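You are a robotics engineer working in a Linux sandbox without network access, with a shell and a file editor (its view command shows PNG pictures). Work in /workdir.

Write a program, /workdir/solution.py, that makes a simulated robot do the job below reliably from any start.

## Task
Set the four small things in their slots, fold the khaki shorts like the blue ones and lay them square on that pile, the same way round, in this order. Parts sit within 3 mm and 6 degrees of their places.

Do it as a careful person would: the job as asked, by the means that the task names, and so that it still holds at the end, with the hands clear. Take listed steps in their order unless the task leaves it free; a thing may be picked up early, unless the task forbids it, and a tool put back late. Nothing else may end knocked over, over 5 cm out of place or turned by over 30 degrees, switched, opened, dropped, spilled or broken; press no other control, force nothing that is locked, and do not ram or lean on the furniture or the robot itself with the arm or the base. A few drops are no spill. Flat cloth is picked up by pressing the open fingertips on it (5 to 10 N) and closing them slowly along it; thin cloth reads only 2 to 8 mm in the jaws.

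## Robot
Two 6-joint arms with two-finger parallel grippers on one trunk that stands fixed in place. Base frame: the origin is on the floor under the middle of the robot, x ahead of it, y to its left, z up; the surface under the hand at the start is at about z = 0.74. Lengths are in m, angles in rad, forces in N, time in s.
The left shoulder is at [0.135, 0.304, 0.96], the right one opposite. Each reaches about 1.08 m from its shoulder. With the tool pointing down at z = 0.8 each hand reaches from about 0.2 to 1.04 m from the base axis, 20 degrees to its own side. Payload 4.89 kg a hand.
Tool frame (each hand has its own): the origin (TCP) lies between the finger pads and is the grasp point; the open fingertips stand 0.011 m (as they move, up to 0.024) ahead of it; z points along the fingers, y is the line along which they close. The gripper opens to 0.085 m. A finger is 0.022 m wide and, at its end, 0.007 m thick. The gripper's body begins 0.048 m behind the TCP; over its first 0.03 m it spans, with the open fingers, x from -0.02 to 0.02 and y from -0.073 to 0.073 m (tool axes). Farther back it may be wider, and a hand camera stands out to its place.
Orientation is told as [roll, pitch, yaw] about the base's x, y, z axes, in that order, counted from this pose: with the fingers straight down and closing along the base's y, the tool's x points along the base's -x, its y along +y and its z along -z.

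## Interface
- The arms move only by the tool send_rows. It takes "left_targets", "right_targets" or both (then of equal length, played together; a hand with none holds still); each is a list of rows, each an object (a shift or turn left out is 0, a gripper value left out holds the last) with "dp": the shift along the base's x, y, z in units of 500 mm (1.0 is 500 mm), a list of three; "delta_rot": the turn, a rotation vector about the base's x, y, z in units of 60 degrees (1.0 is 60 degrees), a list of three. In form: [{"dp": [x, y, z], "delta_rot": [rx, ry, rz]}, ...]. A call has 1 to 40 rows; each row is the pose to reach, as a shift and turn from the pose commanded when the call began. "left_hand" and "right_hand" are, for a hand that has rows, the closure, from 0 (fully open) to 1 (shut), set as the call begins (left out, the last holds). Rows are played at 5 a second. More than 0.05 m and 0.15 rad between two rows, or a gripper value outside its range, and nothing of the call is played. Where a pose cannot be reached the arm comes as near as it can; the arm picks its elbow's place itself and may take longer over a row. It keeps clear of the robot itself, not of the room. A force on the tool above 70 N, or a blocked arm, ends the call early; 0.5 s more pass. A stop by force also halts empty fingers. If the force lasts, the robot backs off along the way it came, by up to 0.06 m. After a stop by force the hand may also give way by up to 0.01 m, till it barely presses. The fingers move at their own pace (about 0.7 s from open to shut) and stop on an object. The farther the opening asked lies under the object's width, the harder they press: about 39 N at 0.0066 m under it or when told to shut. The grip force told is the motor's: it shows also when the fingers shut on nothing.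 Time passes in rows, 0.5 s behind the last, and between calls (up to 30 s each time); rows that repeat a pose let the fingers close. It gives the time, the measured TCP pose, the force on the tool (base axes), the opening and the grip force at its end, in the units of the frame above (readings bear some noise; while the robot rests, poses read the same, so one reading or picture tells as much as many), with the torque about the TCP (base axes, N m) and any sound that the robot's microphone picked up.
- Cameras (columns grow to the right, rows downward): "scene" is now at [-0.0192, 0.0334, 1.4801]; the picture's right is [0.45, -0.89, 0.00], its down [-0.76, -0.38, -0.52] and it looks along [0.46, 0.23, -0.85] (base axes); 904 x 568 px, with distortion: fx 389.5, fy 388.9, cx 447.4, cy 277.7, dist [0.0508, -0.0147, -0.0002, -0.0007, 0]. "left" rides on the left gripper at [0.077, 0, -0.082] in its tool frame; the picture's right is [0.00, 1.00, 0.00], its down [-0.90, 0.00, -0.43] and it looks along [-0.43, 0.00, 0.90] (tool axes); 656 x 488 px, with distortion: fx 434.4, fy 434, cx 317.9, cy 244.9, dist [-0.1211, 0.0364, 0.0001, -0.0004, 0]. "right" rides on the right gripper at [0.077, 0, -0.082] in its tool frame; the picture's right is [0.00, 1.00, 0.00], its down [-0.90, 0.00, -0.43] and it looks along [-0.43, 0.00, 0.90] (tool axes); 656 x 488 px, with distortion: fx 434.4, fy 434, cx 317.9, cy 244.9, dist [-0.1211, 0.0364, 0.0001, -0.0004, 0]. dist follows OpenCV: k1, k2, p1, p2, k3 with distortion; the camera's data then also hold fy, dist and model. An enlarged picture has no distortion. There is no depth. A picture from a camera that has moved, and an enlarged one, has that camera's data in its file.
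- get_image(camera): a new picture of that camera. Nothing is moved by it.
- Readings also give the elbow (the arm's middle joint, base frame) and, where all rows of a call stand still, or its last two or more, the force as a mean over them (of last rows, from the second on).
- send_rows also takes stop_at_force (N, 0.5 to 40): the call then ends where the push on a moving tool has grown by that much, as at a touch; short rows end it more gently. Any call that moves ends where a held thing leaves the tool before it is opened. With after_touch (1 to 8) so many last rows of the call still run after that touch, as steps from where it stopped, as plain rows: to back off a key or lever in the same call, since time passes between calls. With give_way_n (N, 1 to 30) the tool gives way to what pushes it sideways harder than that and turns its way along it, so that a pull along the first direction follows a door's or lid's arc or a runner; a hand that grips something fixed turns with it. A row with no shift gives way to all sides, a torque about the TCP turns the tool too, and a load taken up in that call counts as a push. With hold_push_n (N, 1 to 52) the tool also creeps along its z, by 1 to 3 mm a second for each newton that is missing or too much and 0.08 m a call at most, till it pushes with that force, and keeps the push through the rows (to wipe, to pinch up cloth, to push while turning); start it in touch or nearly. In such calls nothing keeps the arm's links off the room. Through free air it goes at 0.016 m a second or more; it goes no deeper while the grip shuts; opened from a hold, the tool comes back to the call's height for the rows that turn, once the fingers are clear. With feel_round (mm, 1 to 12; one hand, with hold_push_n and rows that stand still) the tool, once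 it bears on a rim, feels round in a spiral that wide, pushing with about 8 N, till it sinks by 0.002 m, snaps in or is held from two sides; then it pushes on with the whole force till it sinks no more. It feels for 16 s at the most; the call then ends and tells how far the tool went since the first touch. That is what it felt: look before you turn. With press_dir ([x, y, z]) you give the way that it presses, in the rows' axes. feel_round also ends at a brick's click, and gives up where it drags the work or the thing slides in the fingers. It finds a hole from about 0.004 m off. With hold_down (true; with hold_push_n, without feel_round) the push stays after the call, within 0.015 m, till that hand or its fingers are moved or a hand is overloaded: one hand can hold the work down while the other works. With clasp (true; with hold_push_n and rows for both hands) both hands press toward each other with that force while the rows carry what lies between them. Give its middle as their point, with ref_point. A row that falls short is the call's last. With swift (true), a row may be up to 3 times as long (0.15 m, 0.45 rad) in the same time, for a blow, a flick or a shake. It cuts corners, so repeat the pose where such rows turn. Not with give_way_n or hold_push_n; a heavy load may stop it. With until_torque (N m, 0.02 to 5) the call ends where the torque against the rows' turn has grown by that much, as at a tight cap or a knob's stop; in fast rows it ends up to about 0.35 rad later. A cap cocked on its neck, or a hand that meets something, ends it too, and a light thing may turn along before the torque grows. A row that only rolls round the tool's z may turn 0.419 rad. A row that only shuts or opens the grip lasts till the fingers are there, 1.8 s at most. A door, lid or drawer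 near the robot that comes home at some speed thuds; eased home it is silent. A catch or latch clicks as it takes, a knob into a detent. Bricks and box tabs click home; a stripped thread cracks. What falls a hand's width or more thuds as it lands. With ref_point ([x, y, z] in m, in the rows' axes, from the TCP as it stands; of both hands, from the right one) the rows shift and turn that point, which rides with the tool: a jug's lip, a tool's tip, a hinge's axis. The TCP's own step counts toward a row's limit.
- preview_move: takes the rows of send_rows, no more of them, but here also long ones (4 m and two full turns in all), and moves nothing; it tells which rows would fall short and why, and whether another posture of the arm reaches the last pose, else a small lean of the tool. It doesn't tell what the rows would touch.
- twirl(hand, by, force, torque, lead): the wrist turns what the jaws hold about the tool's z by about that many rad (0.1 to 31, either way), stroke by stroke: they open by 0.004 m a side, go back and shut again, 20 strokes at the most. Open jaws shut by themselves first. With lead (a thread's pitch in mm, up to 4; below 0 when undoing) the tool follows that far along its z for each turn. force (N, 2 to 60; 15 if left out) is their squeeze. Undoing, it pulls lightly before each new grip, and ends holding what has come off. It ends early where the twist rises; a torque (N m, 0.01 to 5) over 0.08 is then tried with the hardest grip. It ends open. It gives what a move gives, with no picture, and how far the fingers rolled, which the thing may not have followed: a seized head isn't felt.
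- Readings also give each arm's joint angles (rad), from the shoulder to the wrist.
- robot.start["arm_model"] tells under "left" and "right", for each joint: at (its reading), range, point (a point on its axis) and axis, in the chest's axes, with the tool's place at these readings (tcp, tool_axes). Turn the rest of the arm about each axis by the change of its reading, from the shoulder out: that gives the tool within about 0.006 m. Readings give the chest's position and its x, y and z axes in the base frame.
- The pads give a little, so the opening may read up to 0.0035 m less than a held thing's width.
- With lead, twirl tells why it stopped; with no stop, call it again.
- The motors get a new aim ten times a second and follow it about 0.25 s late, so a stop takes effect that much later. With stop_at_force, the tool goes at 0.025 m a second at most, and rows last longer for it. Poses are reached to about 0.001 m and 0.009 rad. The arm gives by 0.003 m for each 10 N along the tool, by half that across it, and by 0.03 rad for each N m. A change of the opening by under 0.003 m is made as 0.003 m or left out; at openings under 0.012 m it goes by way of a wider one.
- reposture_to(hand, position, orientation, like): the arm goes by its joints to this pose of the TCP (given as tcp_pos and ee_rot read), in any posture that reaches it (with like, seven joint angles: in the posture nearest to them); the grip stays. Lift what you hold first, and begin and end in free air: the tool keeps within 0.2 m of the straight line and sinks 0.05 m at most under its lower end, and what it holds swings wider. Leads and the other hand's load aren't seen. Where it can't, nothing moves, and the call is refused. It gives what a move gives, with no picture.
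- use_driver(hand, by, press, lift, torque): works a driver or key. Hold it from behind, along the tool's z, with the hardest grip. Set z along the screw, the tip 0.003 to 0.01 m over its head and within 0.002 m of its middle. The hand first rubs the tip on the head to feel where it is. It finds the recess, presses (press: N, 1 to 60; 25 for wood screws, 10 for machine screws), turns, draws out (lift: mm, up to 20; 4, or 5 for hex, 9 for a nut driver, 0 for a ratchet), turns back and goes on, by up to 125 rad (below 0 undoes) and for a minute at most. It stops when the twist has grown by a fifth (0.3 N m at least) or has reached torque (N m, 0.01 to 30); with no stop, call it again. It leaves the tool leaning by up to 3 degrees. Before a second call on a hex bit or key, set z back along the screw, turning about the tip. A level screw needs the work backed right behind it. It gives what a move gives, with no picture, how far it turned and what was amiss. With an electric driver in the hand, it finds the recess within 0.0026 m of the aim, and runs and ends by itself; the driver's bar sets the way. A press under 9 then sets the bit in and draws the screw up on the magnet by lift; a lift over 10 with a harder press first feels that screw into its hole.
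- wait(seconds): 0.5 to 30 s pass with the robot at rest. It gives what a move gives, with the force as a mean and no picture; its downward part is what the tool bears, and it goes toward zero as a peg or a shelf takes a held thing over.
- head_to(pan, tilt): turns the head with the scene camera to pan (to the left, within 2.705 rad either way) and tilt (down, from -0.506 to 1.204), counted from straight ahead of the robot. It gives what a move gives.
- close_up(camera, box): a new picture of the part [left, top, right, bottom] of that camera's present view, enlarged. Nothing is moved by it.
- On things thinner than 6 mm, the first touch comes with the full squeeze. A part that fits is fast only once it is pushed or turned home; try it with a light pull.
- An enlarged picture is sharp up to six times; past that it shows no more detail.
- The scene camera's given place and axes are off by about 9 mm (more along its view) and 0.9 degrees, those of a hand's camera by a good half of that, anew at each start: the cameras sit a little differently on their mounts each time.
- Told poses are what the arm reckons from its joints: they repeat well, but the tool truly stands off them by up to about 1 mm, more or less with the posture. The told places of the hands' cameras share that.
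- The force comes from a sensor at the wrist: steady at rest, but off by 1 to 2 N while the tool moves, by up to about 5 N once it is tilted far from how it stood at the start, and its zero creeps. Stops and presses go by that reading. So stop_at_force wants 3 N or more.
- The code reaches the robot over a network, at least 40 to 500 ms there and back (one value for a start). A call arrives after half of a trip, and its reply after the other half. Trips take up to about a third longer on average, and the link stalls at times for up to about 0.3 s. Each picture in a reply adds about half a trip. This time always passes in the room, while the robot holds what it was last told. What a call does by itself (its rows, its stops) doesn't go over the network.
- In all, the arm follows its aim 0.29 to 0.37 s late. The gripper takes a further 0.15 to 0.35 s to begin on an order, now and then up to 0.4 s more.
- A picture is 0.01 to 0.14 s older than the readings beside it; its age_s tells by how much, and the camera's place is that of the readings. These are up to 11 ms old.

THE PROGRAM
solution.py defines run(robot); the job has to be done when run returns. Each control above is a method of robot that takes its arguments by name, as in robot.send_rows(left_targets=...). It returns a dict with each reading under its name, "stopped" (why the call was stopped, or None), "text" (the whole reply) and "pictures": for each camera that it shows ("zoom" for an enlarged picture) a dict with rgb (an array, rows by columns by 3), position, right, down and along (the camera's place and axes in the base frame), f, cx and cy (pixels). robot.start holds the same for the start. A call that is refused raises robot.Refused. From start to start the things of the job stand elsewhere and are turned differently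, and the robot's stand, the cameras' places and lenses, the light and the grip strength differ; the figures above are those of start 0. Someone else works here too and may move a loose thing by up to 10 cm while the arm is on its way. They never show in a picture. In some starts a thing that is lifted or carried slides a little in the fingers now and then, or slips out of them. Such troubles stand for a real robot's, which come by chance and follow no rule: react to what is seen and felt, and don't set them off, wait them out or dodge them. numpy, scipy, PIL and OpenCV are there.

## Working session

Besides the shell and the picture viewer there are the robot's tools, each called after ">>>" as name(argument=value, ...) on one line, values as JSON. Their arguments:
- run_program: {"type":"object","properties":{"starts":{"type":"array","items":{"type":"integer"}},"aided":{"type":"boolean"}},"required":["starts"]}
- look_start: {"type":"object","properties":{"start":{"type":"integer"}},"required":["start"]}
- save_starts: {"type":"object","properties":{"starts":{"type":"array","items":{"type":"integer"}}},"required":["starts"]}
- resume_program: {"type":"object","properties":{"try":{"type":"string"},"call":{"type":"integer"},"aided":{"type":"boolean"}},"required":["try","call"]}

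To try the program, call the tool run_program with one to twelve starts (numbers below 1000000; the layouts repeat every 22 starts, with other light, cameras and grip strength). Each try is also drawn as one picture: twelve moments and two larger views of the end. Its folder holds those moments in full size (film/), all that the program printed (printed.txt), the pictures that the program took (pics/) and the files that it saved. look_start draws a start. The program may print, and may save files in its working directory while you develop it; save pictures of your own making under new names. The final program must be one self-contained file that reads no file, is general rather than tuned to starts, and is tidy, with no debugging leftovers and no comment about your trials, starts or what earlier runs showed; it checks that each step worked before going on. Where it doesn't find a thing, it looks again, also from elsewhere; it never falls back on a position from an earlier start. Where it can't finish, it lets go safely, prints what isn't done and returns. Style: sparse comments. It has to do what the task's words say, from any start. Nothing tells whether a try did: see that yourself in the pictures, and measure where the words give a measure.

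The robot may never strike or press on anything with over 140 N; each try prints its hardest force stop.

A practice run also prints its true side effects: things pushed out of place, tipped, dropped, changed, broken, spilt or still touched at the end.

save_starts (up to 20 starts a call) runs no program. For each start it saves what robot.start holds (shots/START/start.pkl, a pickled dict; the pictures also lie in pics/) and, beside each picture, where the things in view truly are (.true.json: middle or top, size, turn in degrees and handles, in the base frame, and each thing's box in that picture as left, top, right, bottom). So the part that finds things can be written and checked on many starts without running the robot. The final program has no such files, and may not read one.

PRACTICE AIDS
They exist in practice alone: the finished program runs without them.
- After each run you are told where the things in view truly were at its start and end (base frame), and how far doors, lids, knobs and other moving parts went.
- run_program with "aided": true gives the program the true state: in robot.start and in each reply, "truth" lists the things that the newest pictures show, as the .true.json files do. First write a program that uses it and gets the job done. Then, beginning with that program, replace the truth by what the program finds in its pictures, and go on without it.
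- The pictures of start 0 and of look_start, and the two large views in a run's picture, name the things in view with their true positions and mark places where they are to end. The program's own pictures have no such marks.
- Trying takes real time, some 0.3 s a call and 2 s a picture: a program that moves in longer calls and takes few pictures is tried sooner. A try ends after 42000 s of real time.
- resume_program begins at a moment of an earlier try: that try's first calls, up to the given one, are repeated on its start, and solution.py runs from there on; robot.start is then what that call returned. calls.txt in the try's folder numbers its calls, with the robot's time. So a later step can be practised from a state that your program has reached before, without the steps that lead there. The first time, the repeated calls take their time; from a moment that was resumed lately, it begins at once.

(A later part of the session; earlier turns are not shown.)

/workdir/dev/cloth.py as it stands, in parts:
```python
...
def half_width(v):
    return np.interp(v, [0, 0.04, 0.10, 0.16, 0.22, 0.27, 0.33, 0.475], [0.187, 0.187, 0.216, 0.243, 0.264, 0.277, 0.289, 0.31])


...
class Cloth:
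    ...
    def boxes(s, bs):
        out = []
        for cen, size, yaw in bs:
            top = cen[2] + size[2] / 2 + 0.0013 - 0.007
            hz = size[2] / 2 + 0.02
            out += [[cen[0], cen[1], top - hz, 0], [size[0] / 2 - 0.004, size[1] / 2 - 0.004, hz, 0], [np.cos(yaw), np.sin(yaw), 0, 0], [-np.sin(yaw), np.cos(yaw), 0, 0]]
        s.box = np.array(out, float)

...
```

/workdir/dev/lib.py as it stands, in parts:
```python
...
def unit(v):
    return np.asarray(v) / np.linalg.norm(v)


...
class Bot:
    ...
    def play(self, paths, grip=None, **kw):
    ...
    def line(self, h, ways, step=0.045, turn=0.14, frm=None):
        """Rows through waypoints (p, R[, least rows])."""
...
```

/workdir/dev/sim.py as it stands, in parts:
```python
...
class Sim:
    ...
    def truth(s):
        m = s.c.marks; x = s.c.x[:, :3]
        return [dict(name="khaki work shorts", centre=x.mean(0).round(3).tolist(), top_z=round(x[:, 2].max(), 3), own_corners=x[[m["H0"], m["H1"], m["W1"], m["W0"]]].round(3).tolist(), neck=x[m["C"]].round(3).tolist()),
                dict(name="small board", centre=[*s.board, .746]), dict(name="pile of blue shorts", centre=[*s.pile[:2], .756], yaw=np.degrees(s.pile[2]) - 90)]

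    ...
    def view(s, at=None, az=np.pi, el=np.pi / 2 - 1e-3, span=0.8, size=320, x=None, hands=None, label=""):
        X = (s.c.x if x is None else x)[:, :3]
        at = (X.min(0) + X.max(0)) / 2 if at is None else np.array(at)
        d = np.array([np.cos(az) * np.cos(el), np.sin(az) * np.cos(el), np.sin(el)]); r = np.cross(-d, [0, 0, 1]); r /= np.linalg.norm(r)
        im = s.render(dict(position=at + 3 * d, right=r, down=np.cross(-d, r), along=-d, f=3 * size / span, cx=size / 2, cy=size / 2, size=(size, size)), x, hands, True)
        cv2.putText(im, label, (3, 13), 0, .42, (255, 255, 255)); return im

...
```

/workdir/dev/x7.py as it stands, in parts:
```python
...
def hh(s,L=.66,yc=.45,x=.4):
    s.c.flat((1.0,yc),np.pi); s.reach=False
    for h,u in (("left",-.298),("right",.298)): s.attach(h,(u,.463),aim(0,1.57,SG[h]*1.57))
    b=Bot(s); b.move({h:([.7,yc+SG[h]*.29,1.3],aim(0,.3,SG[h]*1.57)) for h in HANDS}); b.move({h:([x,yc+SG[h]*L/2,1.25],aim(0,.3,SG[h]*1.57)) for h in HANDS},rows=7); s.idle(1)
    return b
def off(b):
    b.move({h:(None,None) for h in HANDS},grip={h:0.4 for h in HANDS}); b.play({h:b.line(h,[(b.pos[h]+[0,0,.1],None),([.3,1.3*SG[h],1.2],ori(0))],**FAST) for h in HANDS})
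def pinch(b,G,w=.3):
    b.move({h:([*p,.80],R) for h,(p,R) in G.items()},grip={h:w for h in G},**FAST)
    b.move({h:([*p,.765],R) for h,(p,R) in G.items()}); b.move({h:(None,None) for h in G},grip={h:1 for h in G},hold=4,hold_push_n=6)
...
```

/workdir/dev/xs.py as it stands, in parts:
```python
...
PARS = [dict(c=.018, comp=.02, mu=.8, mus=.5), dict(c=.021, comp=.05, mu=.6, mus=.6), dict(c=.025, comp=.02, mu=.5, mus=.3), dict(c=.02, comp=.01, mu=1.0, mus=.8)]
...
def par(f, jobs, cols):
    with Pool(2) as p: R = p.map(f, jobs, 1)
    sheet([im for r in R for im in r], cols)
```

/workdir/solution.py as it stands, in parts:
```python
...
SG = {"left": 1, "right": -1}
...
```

View /workdir/pics/m.png

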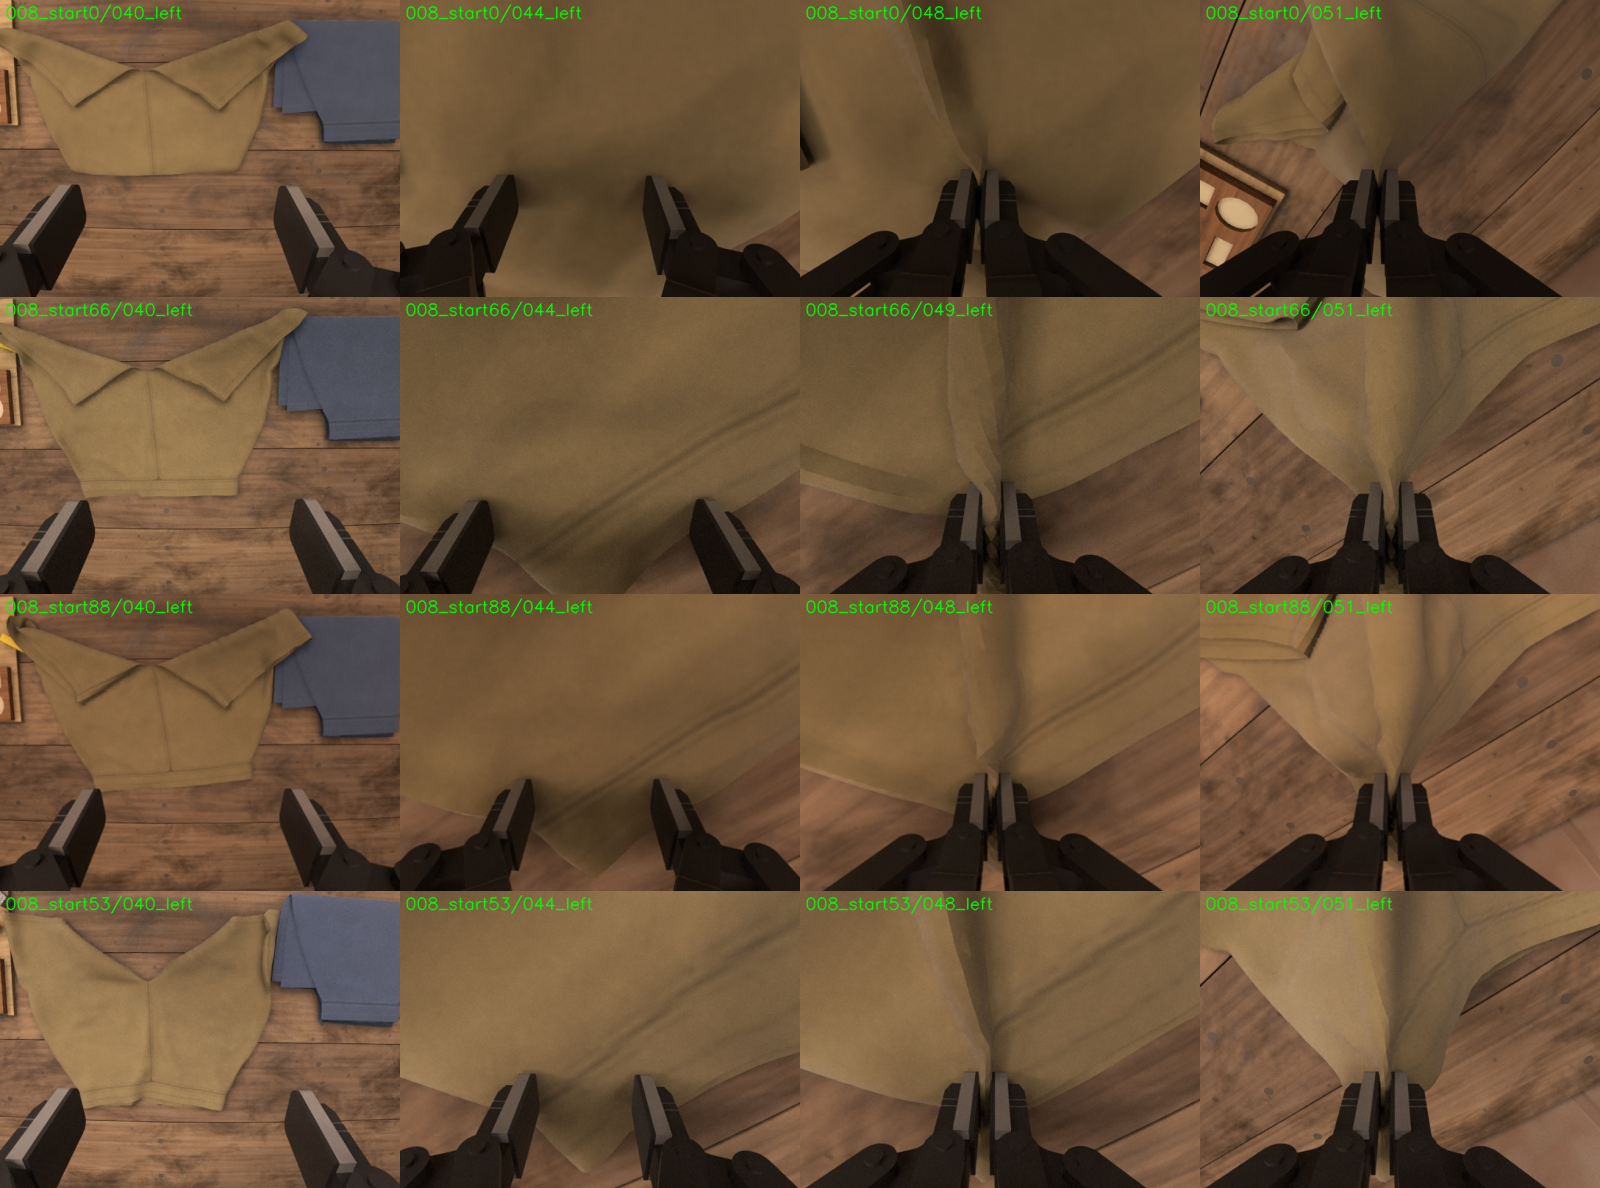

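```bash
cd /workdir/dev; cat > x8.py <<'E'
from x7 import *
def f(job):
    P,kind,vg,dy=job; S=260
    s=Sim(0,res=(12,15,9),**P); s.B=[((.7,.5,.72),(2,2,.04),0)]; s.c.boxes(s.B); yc=.45; edge=.2; L=.62
    b=hh(s,L,yc); drop=1.25-s.c.x[:,2].min(); z=.74+drop
    ways=[(.36,z+.02,.3),(.53,z-.05,.5),(.8,.94,1.0),(.87,.81,.8)]
    b.play({h:b.line(h,[([x,yc+SG[h]*(dy if h=="left" and x>.85 else L/2),z],aim(0,t,SG[h]*1.57)) for x,z,t in ways]) for h in HANDS}); off(b)
    C=np.array(s.truth()[0]["own_corners"])[2:]; C=C[np.argsort(-C[:,1])]; a,z=C[:,:2]
    u=unit(z-a); v=np.array([-u[1],u[0]]); yaw=np.arctan2(v[1],v[0]); c=(a+z)/2
    G={"left":vg} if kind==1 else {"right":.018,"left":vg}
    pinch(b,{h:(c-(half_width(g)-.02)*u+g*v,ori(yaw)) for h,g in G.items()},.55)
    b.play({h:b.line(h,[([*(c-(half_width(g)-.02)*np.cos(t)*u+g*v),.767+.6*half_width(g)*np.sin(t)+.012*t/np.pi],None,2) for t in np.linspace(0,np.pi,9)[1:]]) for h,g in G.items()})
    off(b); m=s.c.marks
    return [s.view(span=.6,size=S,label=f"{kind} vg {vg} dy {dy} dW {np.round((s.c.x[m['W0']]-s.c.x[m['W1']])[:2]*1e3)}")]
if __name__=="__main__": par(f,[(P,*j) for j in ((1,.06,.31),(1,.09,.31),(1,.12,.31),(1,.06,.1),(1,.09,.1),(2,.2,.31)) for P in PARS[:3]],6)
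E
time python3 x8.py
```

```text
real	1m36.421s
user	3m8.667s
sys	0m0.151s
```

View /workdir/pics/m.png

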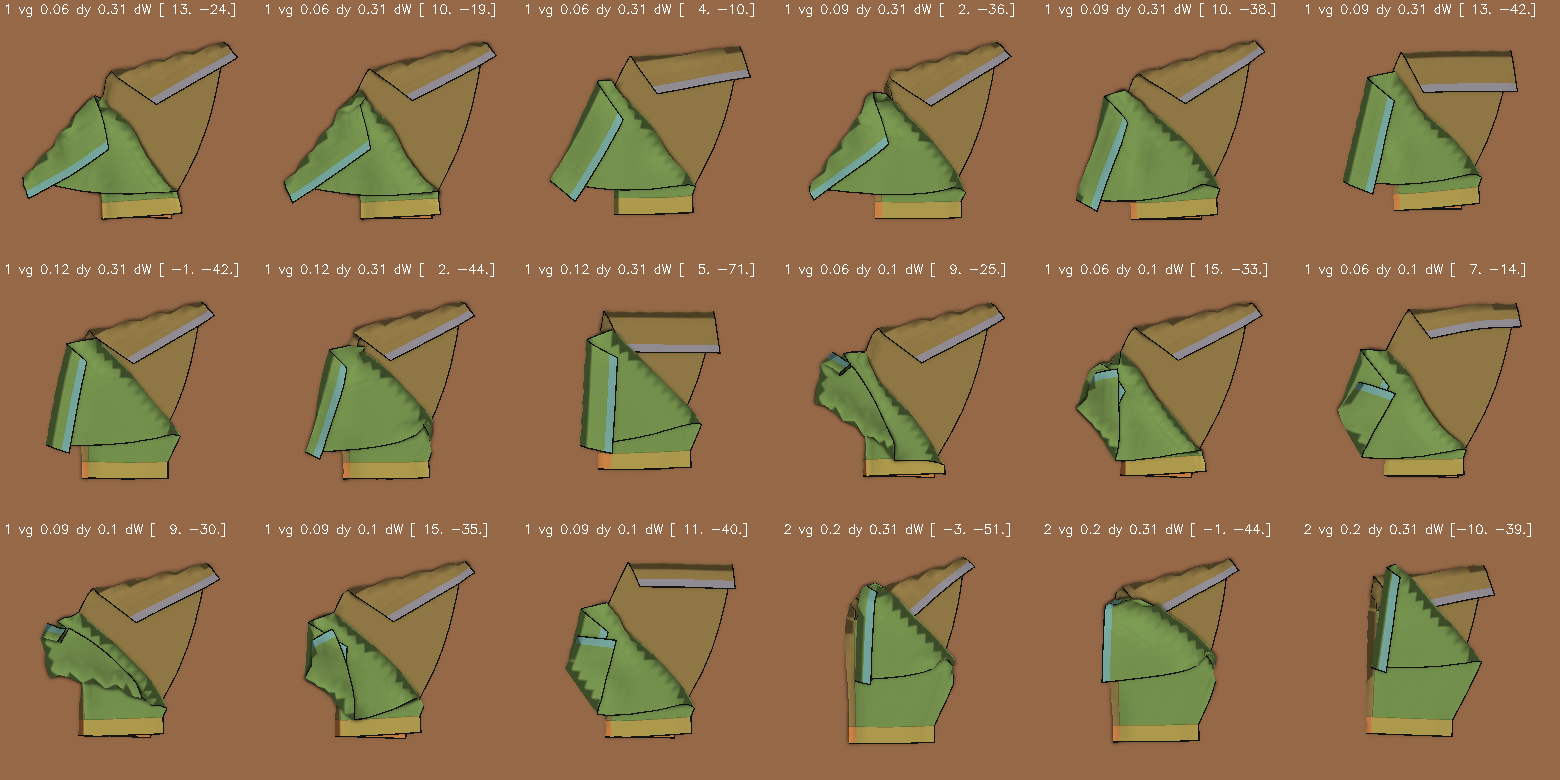

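```bash
cd /workdir && ls dev runs
```

```text
# NOTES (dev only)
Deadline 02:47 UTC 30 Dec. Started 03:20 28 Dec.
## Sim facts
- run_program: starts in ONE call run in parallel; separate calls are sequential; call blocks me. Output ~900 tokens/start.
- Cloth awake => ~30x slower than real time; asleep ~2x. Program CPU time counts as sim time.
- Program runs in /workdir/runs/NNN_startS (cwd), can import /workdir/dev/*.py during development.
- get_image returns rep["pictures"][cam]; send_rows returns no pictures. truth updated with get_image (aided).
## Scene (same bench, robot stand shifts). Board centre per layout:
0 (.395,.03) 1 (.495,.03) 2 (.395,.13) 3 (.445,.18) 4 (~.795,.13) 5 (.745,.08) 6 (.495,.08) 7,8,11,19,20 (.445,.08) 9,13 (.395,.13) 10,18 (.495,.13) 12,15 (.845,.08) 14 (.495,.23) 16 (.745,.08) 17 (.495,.08) 21 (.445,.18)
dev:
__pycache__
cloth.py
jit.py
kin.py
lib.py
mont.py
sim.py
vis.py
x1.py
x2.py
x3.py
x4.py
x5.py
x6.py
x7.py
x8.py
xs.py

runs:
002_start1
004_start0
005_start0
006_start12
006_start14
006_start17
006_start4
006_start5
006_start9
007_start15
007_start21
008_start0
008_start110
008_start22
008_start28
008_start31
008_start44
008_start50
008_start53
008_start6
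008_start66
008_start88
008_start9
```

```bash
cd /workdir && cat dev/lib.py && cat solution.py
```

```text
import time, sys
import numpy as np
import cv2
from scipy.spatial.transform import Rotation as Rot

R0 = np.diag([-1.0, 1.0, -1.0])
HANDS = ("left", "right")
SG = {"left": 1, "right": -1}
OTHER = {"left": "right", "right": "left"}
BASE = {"left": np.array([0.06, 0.42]), "right": np.array([0.06, -0.42])}
FAST = dict(step=0.12, turn=0.36)


def ori(yaw=0.0, pitch=0.0, roll=0.0):
    return Rot.from_euler("xyz", [roll, pitch, yaw]).as_matrix() @ R0


def aim(az, tilt, roll=0.0):
    return Rot.from_euler("ZY", [az, -tilt]).as_matrix() @ R0 @ Rot.from_euler("z", roll).as_matrix()


def rotvec(R):
    return Rot.from_matrix(R).as_rotvec()


def blend(Ra, Rb, s):
    return Rot.from_rotvec(rotvec(Rb @ Ra.T) * s).as_matrix() @ Ra


def rot2(a):
    return np.array([[np.cos(a), -np.sin(a)], [np.sin(a), np.cos(a)]])


def unit(v):
    return np.asarray(v) / np.linalg.norm(v)


def radial(h, p):
    d = np.asarray(p)[:2] - BASE[h]
    return np.arctan2(d[1], d[0])


class Bot:
    def __init__(self, robot):
        self.r = robot
        self.s = dict(robot.start)
        self.pos, self.rot = {}, {}
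        for h in HANDS:
            self.sync(h)

    def sync(self, h):
        self.pos[h] = self.tcp(h)
        self.rot[h] = self.axes(h)

    def tcp(self, h):
        return np.array(self.s[h + "_tcp_pos"], float)

    def axes(self, h):
        return Rot.from_euler("xyz", self.s[h + "_ee_rot"]).as_matrix() @ R0

    def force(self, h):
        return np.array(self.s[h + "_force"], float)

    def width(self, h):
        return self.s[h + "_width"]

    def note(self, rep):
        self.s.update(rep)
        return rep

    def rows(self, h, poses):
        return [{"dp": ((np.asarray(p) - self.pos[h]) / 0.5).tolist(), "delta_rot": (rotvec(R @ self.rot[h].T) / (np.pi / 3)).tolist()} for p, R in poses]

    def play(self, paths, grip=None, **kw):
        n = max(map(len, paths.values()))
        paths = {h: P + [P[-1]] * (n - len(P)) for h, P in paths.items()}
        i = 0
        while i < n:
            j = min(n, i + 40)
            swift = False
            for h, P in paths.items():
                p, R = self.pos[h], self.rot[h]
                for k in range(i, j):
                    if np.linalg.norm(rotvec(P[k][1] @ self.rot[h].T)) > 3.0:
                        j = k
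                        break
                    swift |= np.linalg.norm(P[k][0] - p) > 0.049 or np.linalg.norm(rotvec(P[k][1] @ R.T)) > 0.147
                    p, R = P[k]
            args = {h + "_targets": self.rows(h, P[i:j]) for h, P in paths.items()}
            if grip and i == 0:
                args.update({h + "_hand": float(g) for h, g in grip.items()})
            if swift:
                args["swift"] = True
            rep = self.note(self.r.send_rows(**args, **kw))
            for h, P in paths.items():
                self.pos[h], self.rot[h] = np.array(P[j - 1][0], float), P[j - 1][1]
                if rep["stopped"] or "hold_push_n" in kw or np.linalg.norm(self.pos[h] - self.tcp(h)) > 0.006:
                    self.sync(h)
            if rep["stopped"]:
                break
            i = j
        return rep

    def line(self, h, ways, step=0.045, turn=0.14, frm=None):
        """Rows through waypoints (p, R[, least rows])."""
        p0, Q0 = frm or (self.pos[h], self.rot[h])
        out = []
        for w in ways:
            p = p0 if w[0] is None else np.array(w[0], float)
            R = Q0 if w[1] is None else w[1]
            need = np.ceil(max(np.linalg.norm(p - p0) / step, np.linalg.norm(rotvec(R @ Q0.T)) / turn, 1) - 1e-6)
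            n = int(max(need, w[2] if len(w) > 2 else 1))
            out += [(p0 + (p - p0) * k / n, blend(Q0, R, k / n)) for k in range(1, n + 1)]
            p0, Q0 = p, R
        return out

    def move(self, goals, step=0.045, turn=0.14, grip=None, hold=0, rows=1, **kw):
        n = max([rows] + [len(self.line(h, [g], step, turn)) for h, g in goals.items()])
        return self.play({h: self.line(h, [(*g, n)] + [(None, None)] * hold, step, turn) for h, g in goals.items()}, grip, **kw)

    def go(self, h, p=None, R=None, grip=None, **kw):
        return self.move({h: (p, R)}, grip=None if grip is None else {h: grip}, **kw)

    def via(self, h, ways, step=0.045, turn=0.14, grip=None, **kw):
        return self.play({h: self.line(h, ways, step, turn)}, None if grip is None else {h: grip}, **kw)

    def pic(self, cam):
        rep = self.note(self.r.get_image(camera=cam))
        return rep["pictures"][cam]


def cloth_truth(b):
    for t in b.s.get("truth") or []:
        if t["name"].startswith("khaki"):
            return t


_t0 = time.time()
OUT = [sys.stdout]


def say(*a):
    print(*a, file=OUT[0], flush=True)


def log(b, *a):
    s = b.s
    r = lambda v, n=3: np.round(v, n).tolist()
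    say(f"[{s['clock']:.1f}|{time.time() - _t0:.0f}]", *a, "| L", r(s["left_tcp_pos"]), r(s["left_force"], 1), s["left_width"], "R", r(s["right_tcp_pos"]), r(s["right_force"], 1), s["right_width"], (s["stopped"] or "")[:70])


def logc(b):
    t = cloth_truth(b)
    if t:
        say("   cloth", {k: t[k] for k in t if k in ("centre", "own_corners", "neck", "lies_open", "top_z")})
import sys, os, time, json
sys.path.insert(0, "/workdir/dev")
from lib import *

SG = {"left": 1, "right": -1}
OTHER = {"left": "right", "right": "left"}
# start: (first grip z, bite above tip, second target: low / hem / diag / side, pinch force)
VAR = {0: (0.80, 0.025, "hem", 6), 22: (0.82, 0.02, "diag", 8), 44: (0.835, 0.03, "side", 6), 66: (0.80, 0.015, "low", 10),
       88: (0.78, 0.025, "diag", 5), 110: (0.82, 0.035, "hem", 8), 9: (0.80, 0.025, "diag", 6), 31: (0.82, 0.02, "side", 8),
       53: (0.835, 0.025, "hem", 6), 6: (0.80, 0.025, "low", 7), 28: (0.82, 0.025, "diag", 7), 50: (0.835, 0.02, "side", 7)}
FAST = dict(step=0.1, turn=0.3, swift=True)


def corners(b, cam="scene"):
    b.pic(cam)
    t = cloth_truth(b)
    if t is None and cam != "scene":
        return corners(b)
    logc(b)
    return np.array(t["own_corners"]), t


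def level(h, p, roll=0.0, tilt=1.57):
    return (np.array(p, float), aim(-SG[h] * 0.7, tilt, SG[h] * roll))


def take(b, h, c, bite):
    R = level(h, c)[1]
    p = c + [0, 0, bite]
    b.go(h, p - 0.09 * R[:, 2], R, **FAST)
    b.pic(h)
    b.go(h, p + 0.003 * R[:, 2], R)
    b.go(h, grip=1); log(b, "took")
    b.pic(h)


def run(robot):
    start = int(os.getcwd().split("start")[-1])
    gz, bite, second, press = VAR[start]
    b = Bot(robot)
    t = cloth_truth(b)
    c = np.array(t["centre"])
    bx, by, _ = [t for t in robot.start["truth"] if t["name"] == "small board"][0]["centre"]
    A = "left" if c[1] > 0.2 else "right"
    B = OTHER[A]
    b.note(robot.head_to(pan=0.0, tilt=0.35))
    b.move({A: ([c[0], c[1] - 0.02 * SG[A], 0.92], ori(0)), B: level(B, [0.5, 0.3 * SG[B], 1.1])}); log(b, "above")
    b.go(A, [c[0], c[1] - 0.02 * SG[A], gz])
    b.go(A, grip=1); log(b, "shut")
    b.go(A, [c[0] + 0.05, c[1] - 0.05 * SG[A], 1.15], **FAST)
    b.go(A, *level(A, [0.58, 0.0, 1.45], 0, 0.8), step=0.07, turn=0.2, swift=True); log(b, "hang1")
    C, t = corners(b)
    i = int(C[:, 2].argmin())
    if C[i, 2] < 1.0:
        b.go(A, *level(A, [0.58, 0.0, min(1.7, 1.45 + 1.0 - C[i, 2])], 0, 1.4)); C, t = corners(b)
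    print("first corner", i)
    take(b, B, C[i], bite)
    pa, pb = b.pos[A].copy(), b.pos[B].copy()
    d = min(0.4, 0.9 * np.linalg.norm(pa - pb))
    m0, m1 = (pa + pb) / 2, np.array([0.58, 0.03 * SG[A], 1.42])
    Ra, Rb0, Rb1 = b.rot[A], b.rot[B], level(B, pb, 1.57)[1]
    rv = Rot.from_matrix(Rb1 @ Rb0.T).as_rotvec()
    n = 12
    P = {A: [], B: []}
    for k in range(1, n + 1):
        s = k / n
        dd = np.linalg.norm(pa - pb) * (1 - s) + d * s
        v = dd / 2 * np.array([0, SG[A] * np.sin(2.3 * s), np.cos(2.3 * s)])
        m = m0 + (m1 - m0) * s
        P[A].append((m + v, Ra)); P[B].append((m - v, Rot.from_rotvec(rv * s).as_matrix() @ Rb0))
    b.play(P, swift=True); log(b, "swapped")
    corners(b)
    b.go(A, grip=0)
    b.move({A: (b.pos[A] + [-0.05, 0.15 * SG[A], 0.02], None), B: level(B, [0.58, 0.03 * SG[B], 1.72], 1.57)}, step=0.06, swift=True); log(b, "released")
    corners(b)
    b.go(A, *level(A, [0.47, 0.25 * SG[A], 1.05]), **FAST); log(b, "hang2")
    C, t = corners(b)
    b.pic(A)
    i = int(np.linalg.norm(C - b.pos[B], axis=1).argmin())
    j = {"low": int(C[:, 2].argmin()), "hem": [1, 0, 3, 2][i], "diag": (i + 2) % 4, "side": 3 - i}[second]
    print("held", i, "second corner", j)
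    take(b, A, C[j], bite if j == C[:, 2].argmin() else 0.015)
    L = np.linalg.norm(b.pos[A] - b.pos[B]) - 0.01
    pa, pb = b.pos[A].copy(), b.pos[B].copy()
    m0, m1 = (pa + pb) / 2, np.array([0.6, 0.1, 1.3])
    R0_ = {h: b.rot[h] for h in HANDS}
    R1_ = {h: aim(0, 0.9, SG[h] * 1.57) for h in HANDS}
    n = 12
    P = {A: [], B: []}
    for k in range(1, n + 1):
        s = k / n
        v = (L - 0.04 * np.sin(np.pi * s)) / 2 * np.array([0, SG[A] * np.sin(1.57 * s), -np.cos(1.57 * s)]) + (1 - s) * ((pa - pb) / 2 - [0, 0, -L / 2])
        m = m0 + (m1 - m0) * s
        for h, sg in ((A, 1), (B, -1)):
            P[h].append((m + sg * v, Rot.from_rotvec(Rot.from_matrix(R1_[h] @ R0_[h].T).as_rotvec() * s).as_matrix() @ R0_[h]))
    b.play(P, swift=True); log(b, "spread", L)
    corners(b)
    yc = by + 0.42
    def both(x, z, tilt, **kw):
        b.move({h: ([x, yc + SG[h] * L / 2, z], aim(0, tilt, SG[h] * 1.57)) for h in HANDS}, **kw)
    both(0.8, 1.25, 0.9, step=0.06, swift=True); log(b, "far")
    b.note(robot.head_to(pan=0.4, tilt=0.75))
    C, t = corners(b)
    drop = 1.25 - C[:, 2].min()
    both(0.8, 0.74 + drop - 0.03, 0.7)
    both(0.8 - drop - 0.04, 0.80, 0.0); log(b, "laid")
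    b.move({h: (None, None) for h in HANDS}, grip={h: 0.5 for h in HANDS})
    b.move({"left": ([0.55, yc + 0.1, 1.25], ori(0, 0.3)), "right": ([0.45, 0.0, 1.15], ori(0.8))}, grip={h: 0 for h in HANDS}, **FAST); log(b, "clear")
    C, t = corners(b, "left")
    b.pic("scene")
    k = int(C[:, 0].argmax())
    c = np.array(t["centre"])
    u = (c - C[k])[:2]; u /= np.linalg.norm(u)
    p = C[k][:2] + 0.045 * u
    yaw = (np.arctan2(u[1], u[0]) + np.pi / 2) % np.pi - np.pi / 2
    w = 0.3 if start % 44 == 0 else 0.5 if start % 2 else 0.0
    b.go("left", [*p, 0.785], ori(yaw), grip=w, **FAST)
    b.go("left", [*p, 0.745], stop_at_force=4); log(b, "touch", k, w)
    b.pic("left")
    b.go("left", hold=3, hold_push_n=press); log(b, "press")
    b.go("left", grip=1, hold=5, hold_push_n=press); log(b, "pinch")
    b.pic("left")
    b.go("left", [*p, 0.95]); log(b, "lift")
    corners(b, "left")
    b.pic("scene")
```

```bash
cd /workdir && cat dev/x4.py dev/x7.py dev/x8.py dev/xs.py
```

```text
from xs import *
def hh(s,L=.66,yc=.45,x=.4):
    s.c.flat((1.0,yc),np.pi); s.reach=False
    for h,u in (("left",-.298),("right",.298)): s.attach(h,(u,.463),aim(0,1.57,SG[h]*1.57))
    b=Bot(s); b.move({h:([.7,yc+SG[h]*.29,1.3],aim(0,.3,SG[h]*1.57)) for h in HANDS}); b.move({h:([x,yc+SG[h]*L/2,1.25],aim(0,.3,SG[h]*1.57)) for h in HANDS},rows=7); s.idle(1)
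    return b
def f(job):
    P,lay,dy=job; S=260
    s=Sim(lay,**P); yc=s.board[1]+.40; edge=s.board[0]-.185; L=.62
    b=hh(s,L,yc); drop=1.25-s.c.x[:,2].min(); z=.74+drop
    ims=[]
    far=min(edge+.6,.06+np.sqrt(1.04**2-(yc-L/2+.42)**2))
    ways=[(max(.36,edge),z+.02,.3),(max(.36,edge)+.17,z-.05,.5),(far,.74+.27 if far<edge+.45 else .74+.2,1.0)]
    paths={h:b.line(h,[([x,yc+SG[h]*L/2,z],aim(0,t,SG[h]*1.57)) for x,z,t in ways]) for h in HANDS}
    xe=max(far+.03,edge+.42)
    paths["left"]+=b.line("left",[([xe,yc+dy,.83],aim(0,.8,1.57),8)],frm=paths["left"][-1]); paths["right"]+=b.line("right",[([far,yc-L/2,.83],aim(0,.8,-1.57),8)],frm=paths["right"][-1])
    b.play(paths)
    b.move({h:(None,None) for h in HANDS},grip={h:0 for h in HANDS}); b.move({h:([.3,1.3*SG[h],1.2],ori(0)) for h in HANDS},**FAST)
    ims+=[s.view(span=.7,size=S,label=f"dy {dy}")]
    C=np.array(s.truth()[0]["own_corners"])[2:]; C=C[np.argsort(-C[:,1])]; a,z=C[:,:2]
    u=unit(z-a); v=np.array([-u[1],u[0]]); yaw=np.arctan2(v[1],v[0])
    p=a+.012*u+.017*v
    b.go("left",[*p,.80],ori(yaw),grip=.5,**FAST); b.go("left",[*p,.75],stop_at_force=4); b.go("left",grip=1,hold=4,hold_push_n=6)
    q=z-.015*u+.017*v; m=(p+q)/2; r=np.linalg.norm(q-p)/2
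    b.via("left",[([*(m-r*np.cos(t)*u),.767+.6*r*np.sin(t)+.012*t/np.pi],None) for t in np.linspace(0,np.pi,13)[1:]])
    b.go("left",grip=.5); b.via("left",[(b.pos["left"]+[0,0,.1],None),([.3,1.3,1.2],None)],**FAST)
    ims+=[s.view(span=.6,size=S)]
    return ims
par(f,[(P,l,dy) for l in (0,12) for dy in (.08,-.02,-.12) for P in PARS[:3]],6)
from xs import *
def hh(s,L=.66,yc=.45,x=.4):
    s.c.flat((1.0,yc),np.pi); s.reach=False
    for h,u in (("left",-.298),("right",.298)): s.attach(h,(u,.463),aim(0,1.57,SG[h]*1.57))
    b=Bot(s); b.move({h:([.7,yc+SG[h]*.29,1.3],aim(0,.3,SG[h]*1.57)) for h in HANDS}); b.move({h:([x,yc+SG[h]*L/2,1.25],aim(0,.3,SG[h]*1.57)) for h in HANDS},rows=7); s.idle(1)
    return b
def off(b):
    b.move({h:(None,None) for h in HANDS},grip={h:0.4 for h in HANDS}); b.play({h:b.line(h,[(b.pos[h]+[0,0,.1],None),([.3,1.3*SG[h],1.2],ori(0))],**FAST) for h in HANDS})
def pinch(b,G,w=.3):
    b.move({h:([*p,.80],R) for h,(p,R) in G.items()},grip={h:w for h in G},**FAST)
    b.move({h:([*p,.765],R) for h,(p,R) in G.items()}); b.move({h:(None,None) for h in G},grip={h:1 for h in G},hold=4,hold_push_n=6)
def f(job):
    P,vk,dirn=job; S=260
    s=Sim(0,**P); s.B=[((.7,.5,.72),(2,2,.04),0)]; s.c.boxes(s.B); yc=.45; edge=.2; L=.62
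    b=hh(s,L,yc); drop=1.25-s.c.x[:,2].min(); z=.74+drop
    ways=[(.36,z+.02,.3),(.53,z-.05,.5),(.8,.94,1.0),(.87,.81,.8)]
    b.play({h:b.line(h,[([x,yc+SG[h]*L/2,z],aim(0,t,SG[h]*1.57)) for x,z,t in ways]) for h in HANDS}); off(b)
    ims=[s.view(span=.7,size=S,label=f"vk {vk} {dirn}")]
    C=np.array(s.truth()[0]["own_corners"])[2:]; C=C[np.argsort(-C[:,1])]; a,z=C[:,:2]
    u=unit(z-a); v=np.array([-u[1],u[0]]); yaw=np.arctan2(v[1],v[0]); c=(a+z)/2
    pinch(b,{"right":(c+.018*v,ori(yaw)),"left":(c+vk*v,ori(yaw))})
    p={h:b.pos[h].copy() for h in HANDS}; up=lambda y,z:{h:(p[h]+[0,y,z-.767],None) for h in HANDS}
    b.move(up(0,1.15)); s.idle(1); ims+=[s.view(el=.1,az=-1.57,span=.6,size=S)]
    b.play({h:b.line(h,[up(y*dirn,z)[h] for y,z in ((0,1.1),(.2,.98),(.3,.92),(.55,.78))]) for h in HANDS}); off(b)
    ims+=[s.view(span=.6,size=S)]
    m=s.c.marks; C=s.c.x[m["C"],:2]; W=(s.c.x[m["W0"],:2]+s.c.x[m["W1"],:2])/2; u=unit(W-C); v=dirn*np.array([-u[1],u[0]]); yaw=np.arctan2(v[1],v[0])
    hc,hw=("left","right") if dirn>0 else ("right","left")
    pinch(b,{hc:(C+.018*u+.025*v,ori(yaw+1.57)),hw:(W-.018*u+.025*v,ori(yaw+1.57))},.45)
    d=np.linalg.norm(b.pos["left"]-b.pos["right"]); y={h:.5+SG[h]*d/2 for h in HANDS}; Rt=lambda t:Rot.from_euler("y",t).as_matrix()@ori(1.57)
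    b.move({h:([.9,y[h],1.3],Rt(0)) for h in HANDS}); s.idle(1); ims+=[s.view(el=.1,span=.6,size=S)]
    pts=[(.9,1.25,0),(.85,1.2,0),(.7,1.14,-.1),(.45,1.0,-.3)]
    b.play({h:b.line(h,[([x,y[h],z],Rt(t)) for x,z,t in pts],.03) for h in HANDS}); xc=s.c.x[s.c.UV[:,1]>.47,0].mean()-.2
    pts=[(xc,1.0,0),(xc+.12,.96,.2),(xc+.21,.87,.4),(xc+.245,.78,.5)]
    b.play({h:b.line(h,[([x,y[h],z],Rt(t)) for x,z,t in pts],.03) for h in HANDS}); off(b)
    ims+=[s.view(span=.5,size=S,label=txt(score(s)))]
    return ims
if __name__=="__main__": par(f,[(P,vk,1) for vk in (.18,.26) for P in PARS[:3]],5)
from x7 import *
def f(job):
    P,kind,vg,dy=job; S=260
    s=Sim(0,res=(12,15,9),**P); s.B=[((.7,.5,.72),(2,2,.04),0)]; s.c.boxes(s.B); yc=.45; edge=.2; L=.62
    b=hh(s,L,yc); drop=1.25-s.c.x[:,2].min(); z=.74+drop
    ways=[(.36,z+.02,.3),(.53,z-.05,.5),(.8,.94,1.0),(.87,.81,.8)]
    b.play({h:b.line(h,[([x,yc+SG[h]*(dy if h=="left" and x>.85 else L/2),z],aim(0,t,SG[h]*1.57)) for x,z,t in ways]) for h in HANDS}); off(b)
    C=np.array(s.truth()[0]["own_corners"])[2:]; C=C[np.argsort(-C[:,1])]; a,z=C[:,:2]
    u=unit(z-a); v=np.array([-u[1],u[0]]); yaw=np.arctan2(v[1],v[0]); c=(a+z)/2
    G={"left":vg} if kind==1 else {"right":.018,"left":vg}
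    pinch(b,{h:(c-(half_width(g)-.02)*u+g*v,ori(yaw)) for h,g in G.items()},.55)
    b.play({h:b.line(h,[([*(c-(half_width(g)-.02)*np.cos(t)*u+g*v),.767+.6*half_width(g)*np.sin(t)+.012*t/np.pi],None,2) for t in np.linspace(0,np.pi,9)[1:]]) for h,g in G.items()})
    off(b); m=s.c.marks
    return [s.view(span=.6,size=S,label=f"{kind} vg {vg} dy {dy} dW {np.round((s.c.x[m['W0']]-s.c.x[m['W1']])[:2]*1e3)}")]
if __name__=="__main__": par(f,[(P,*j) for j in ((1,.06,.31),(1,.09,.31),(1,.12,.31),(1,.06,.1),(1,.09,.1),(2,.2,.31)) for P in PARS[:3]],6)
from sim import *
from lib import *
import sys, os
from multiprocessing import Pool
VC = 0.275
def ideal(UV):
    u, v = UV.T
    return np.c_[np.abs(v - VC) - 0.136, 0.1525 - np.abs(u) * 0.985]
def rot2(a): return np.array([[np.cos(a), -np.sin(a)], [np.sin(a), np.cos(a)]])
def doubled(s, C, down, z=0.7415):
    u, v = s.c.UV.T; d = np.array([np.cos(down), np.sin(down)]); a = np.array([-d[1], d[0]])
    s.c.x[:, :2] = np.array(C) + np.abs(u)[:, None] * a + v[:, None] * d
    s.c.x[:, 2] = z + 0.004 + 0.004 * np.sign(u); s.c.v[:] = 0; s.calm = 0; s.idle(1)
def pack(s, cen, yaw, z=0.7415):
    u, v = s.c.UV.T; k = np.sign(np.round(0.2704 - v, 3))
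    P = np.c_[np.abs(v - 0.2704) - 0.136, 0.1525 - np.abs(u)]
    s.c.x[:, :2] = np.array(cen) + P @ rot2(yaw).T
    s.c.x[:, 2] = z + 0.013 + k * (0.008 + 0.004 * np.sign(u)); s.c.x[k == 0, :2] -= np.outer(0.004 * np.sign(u[k == 0]), rot2(yaw)[:, 0])
    s.c.v[:] = 0; s.calm = 0; s.idle(1)
def score(s):
    P = ideal(s.c.UV); X = s.c.x[:, :2]; p, x = P - P.mean(0), X - X.mean(0)
    a = np.arctan2((p[:, 0] * x[:, 1] - p[:, 1] * x[:, 0]).sum(), (p * x).sum()); e = np.linalg.norm(x - p @ rot2(a).T, axis=1)
    cen = X.mean(0) - rot2(a) @ P.mean(0)
    return dict(rms=np.sqrt((e ** 2).mean()), max=e.max(), yaw=a - s.pile[2], off=(cen - s.pile[:2]) @ rot2(s.pile[2]), top=s.c.x[:, 2].max())
def txt(d): return f"rms{d['rms']*1e3:.0f} max{d['max']*1e3:.0f} y{np.degrees(d['yaw']):.0f} o{d['off'][0]*1e3:.0f},{d['off'][1]*1e3:.0f} t{d['top']:.3f}"
PARS = [dict(c=.018, comp=.02, mu=.8, mus=.5), dict(c=.021, comp=.05, mu=.6, mus=.6), dict(c=.025, comp=.02, mu=.5, mus=.3), dict(c=.02, comp=.01, mu=1.0, mus=.8)]
def away(b, h="left"):
    b.go(h, grip=0.5); b.go(h, b.pos[h] - 0.06 * b.rot[h][:, 2] + [0, 0, .03]); b.go(h, b.pos[h] + [-.2, -.3, .3], step=.12, swift=True)
def par(f, jobs, cols):
    with Pool(2) as p: R = p.map(f, jobs, 1)
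    sheet([im for r in R for im in r], cols)
```

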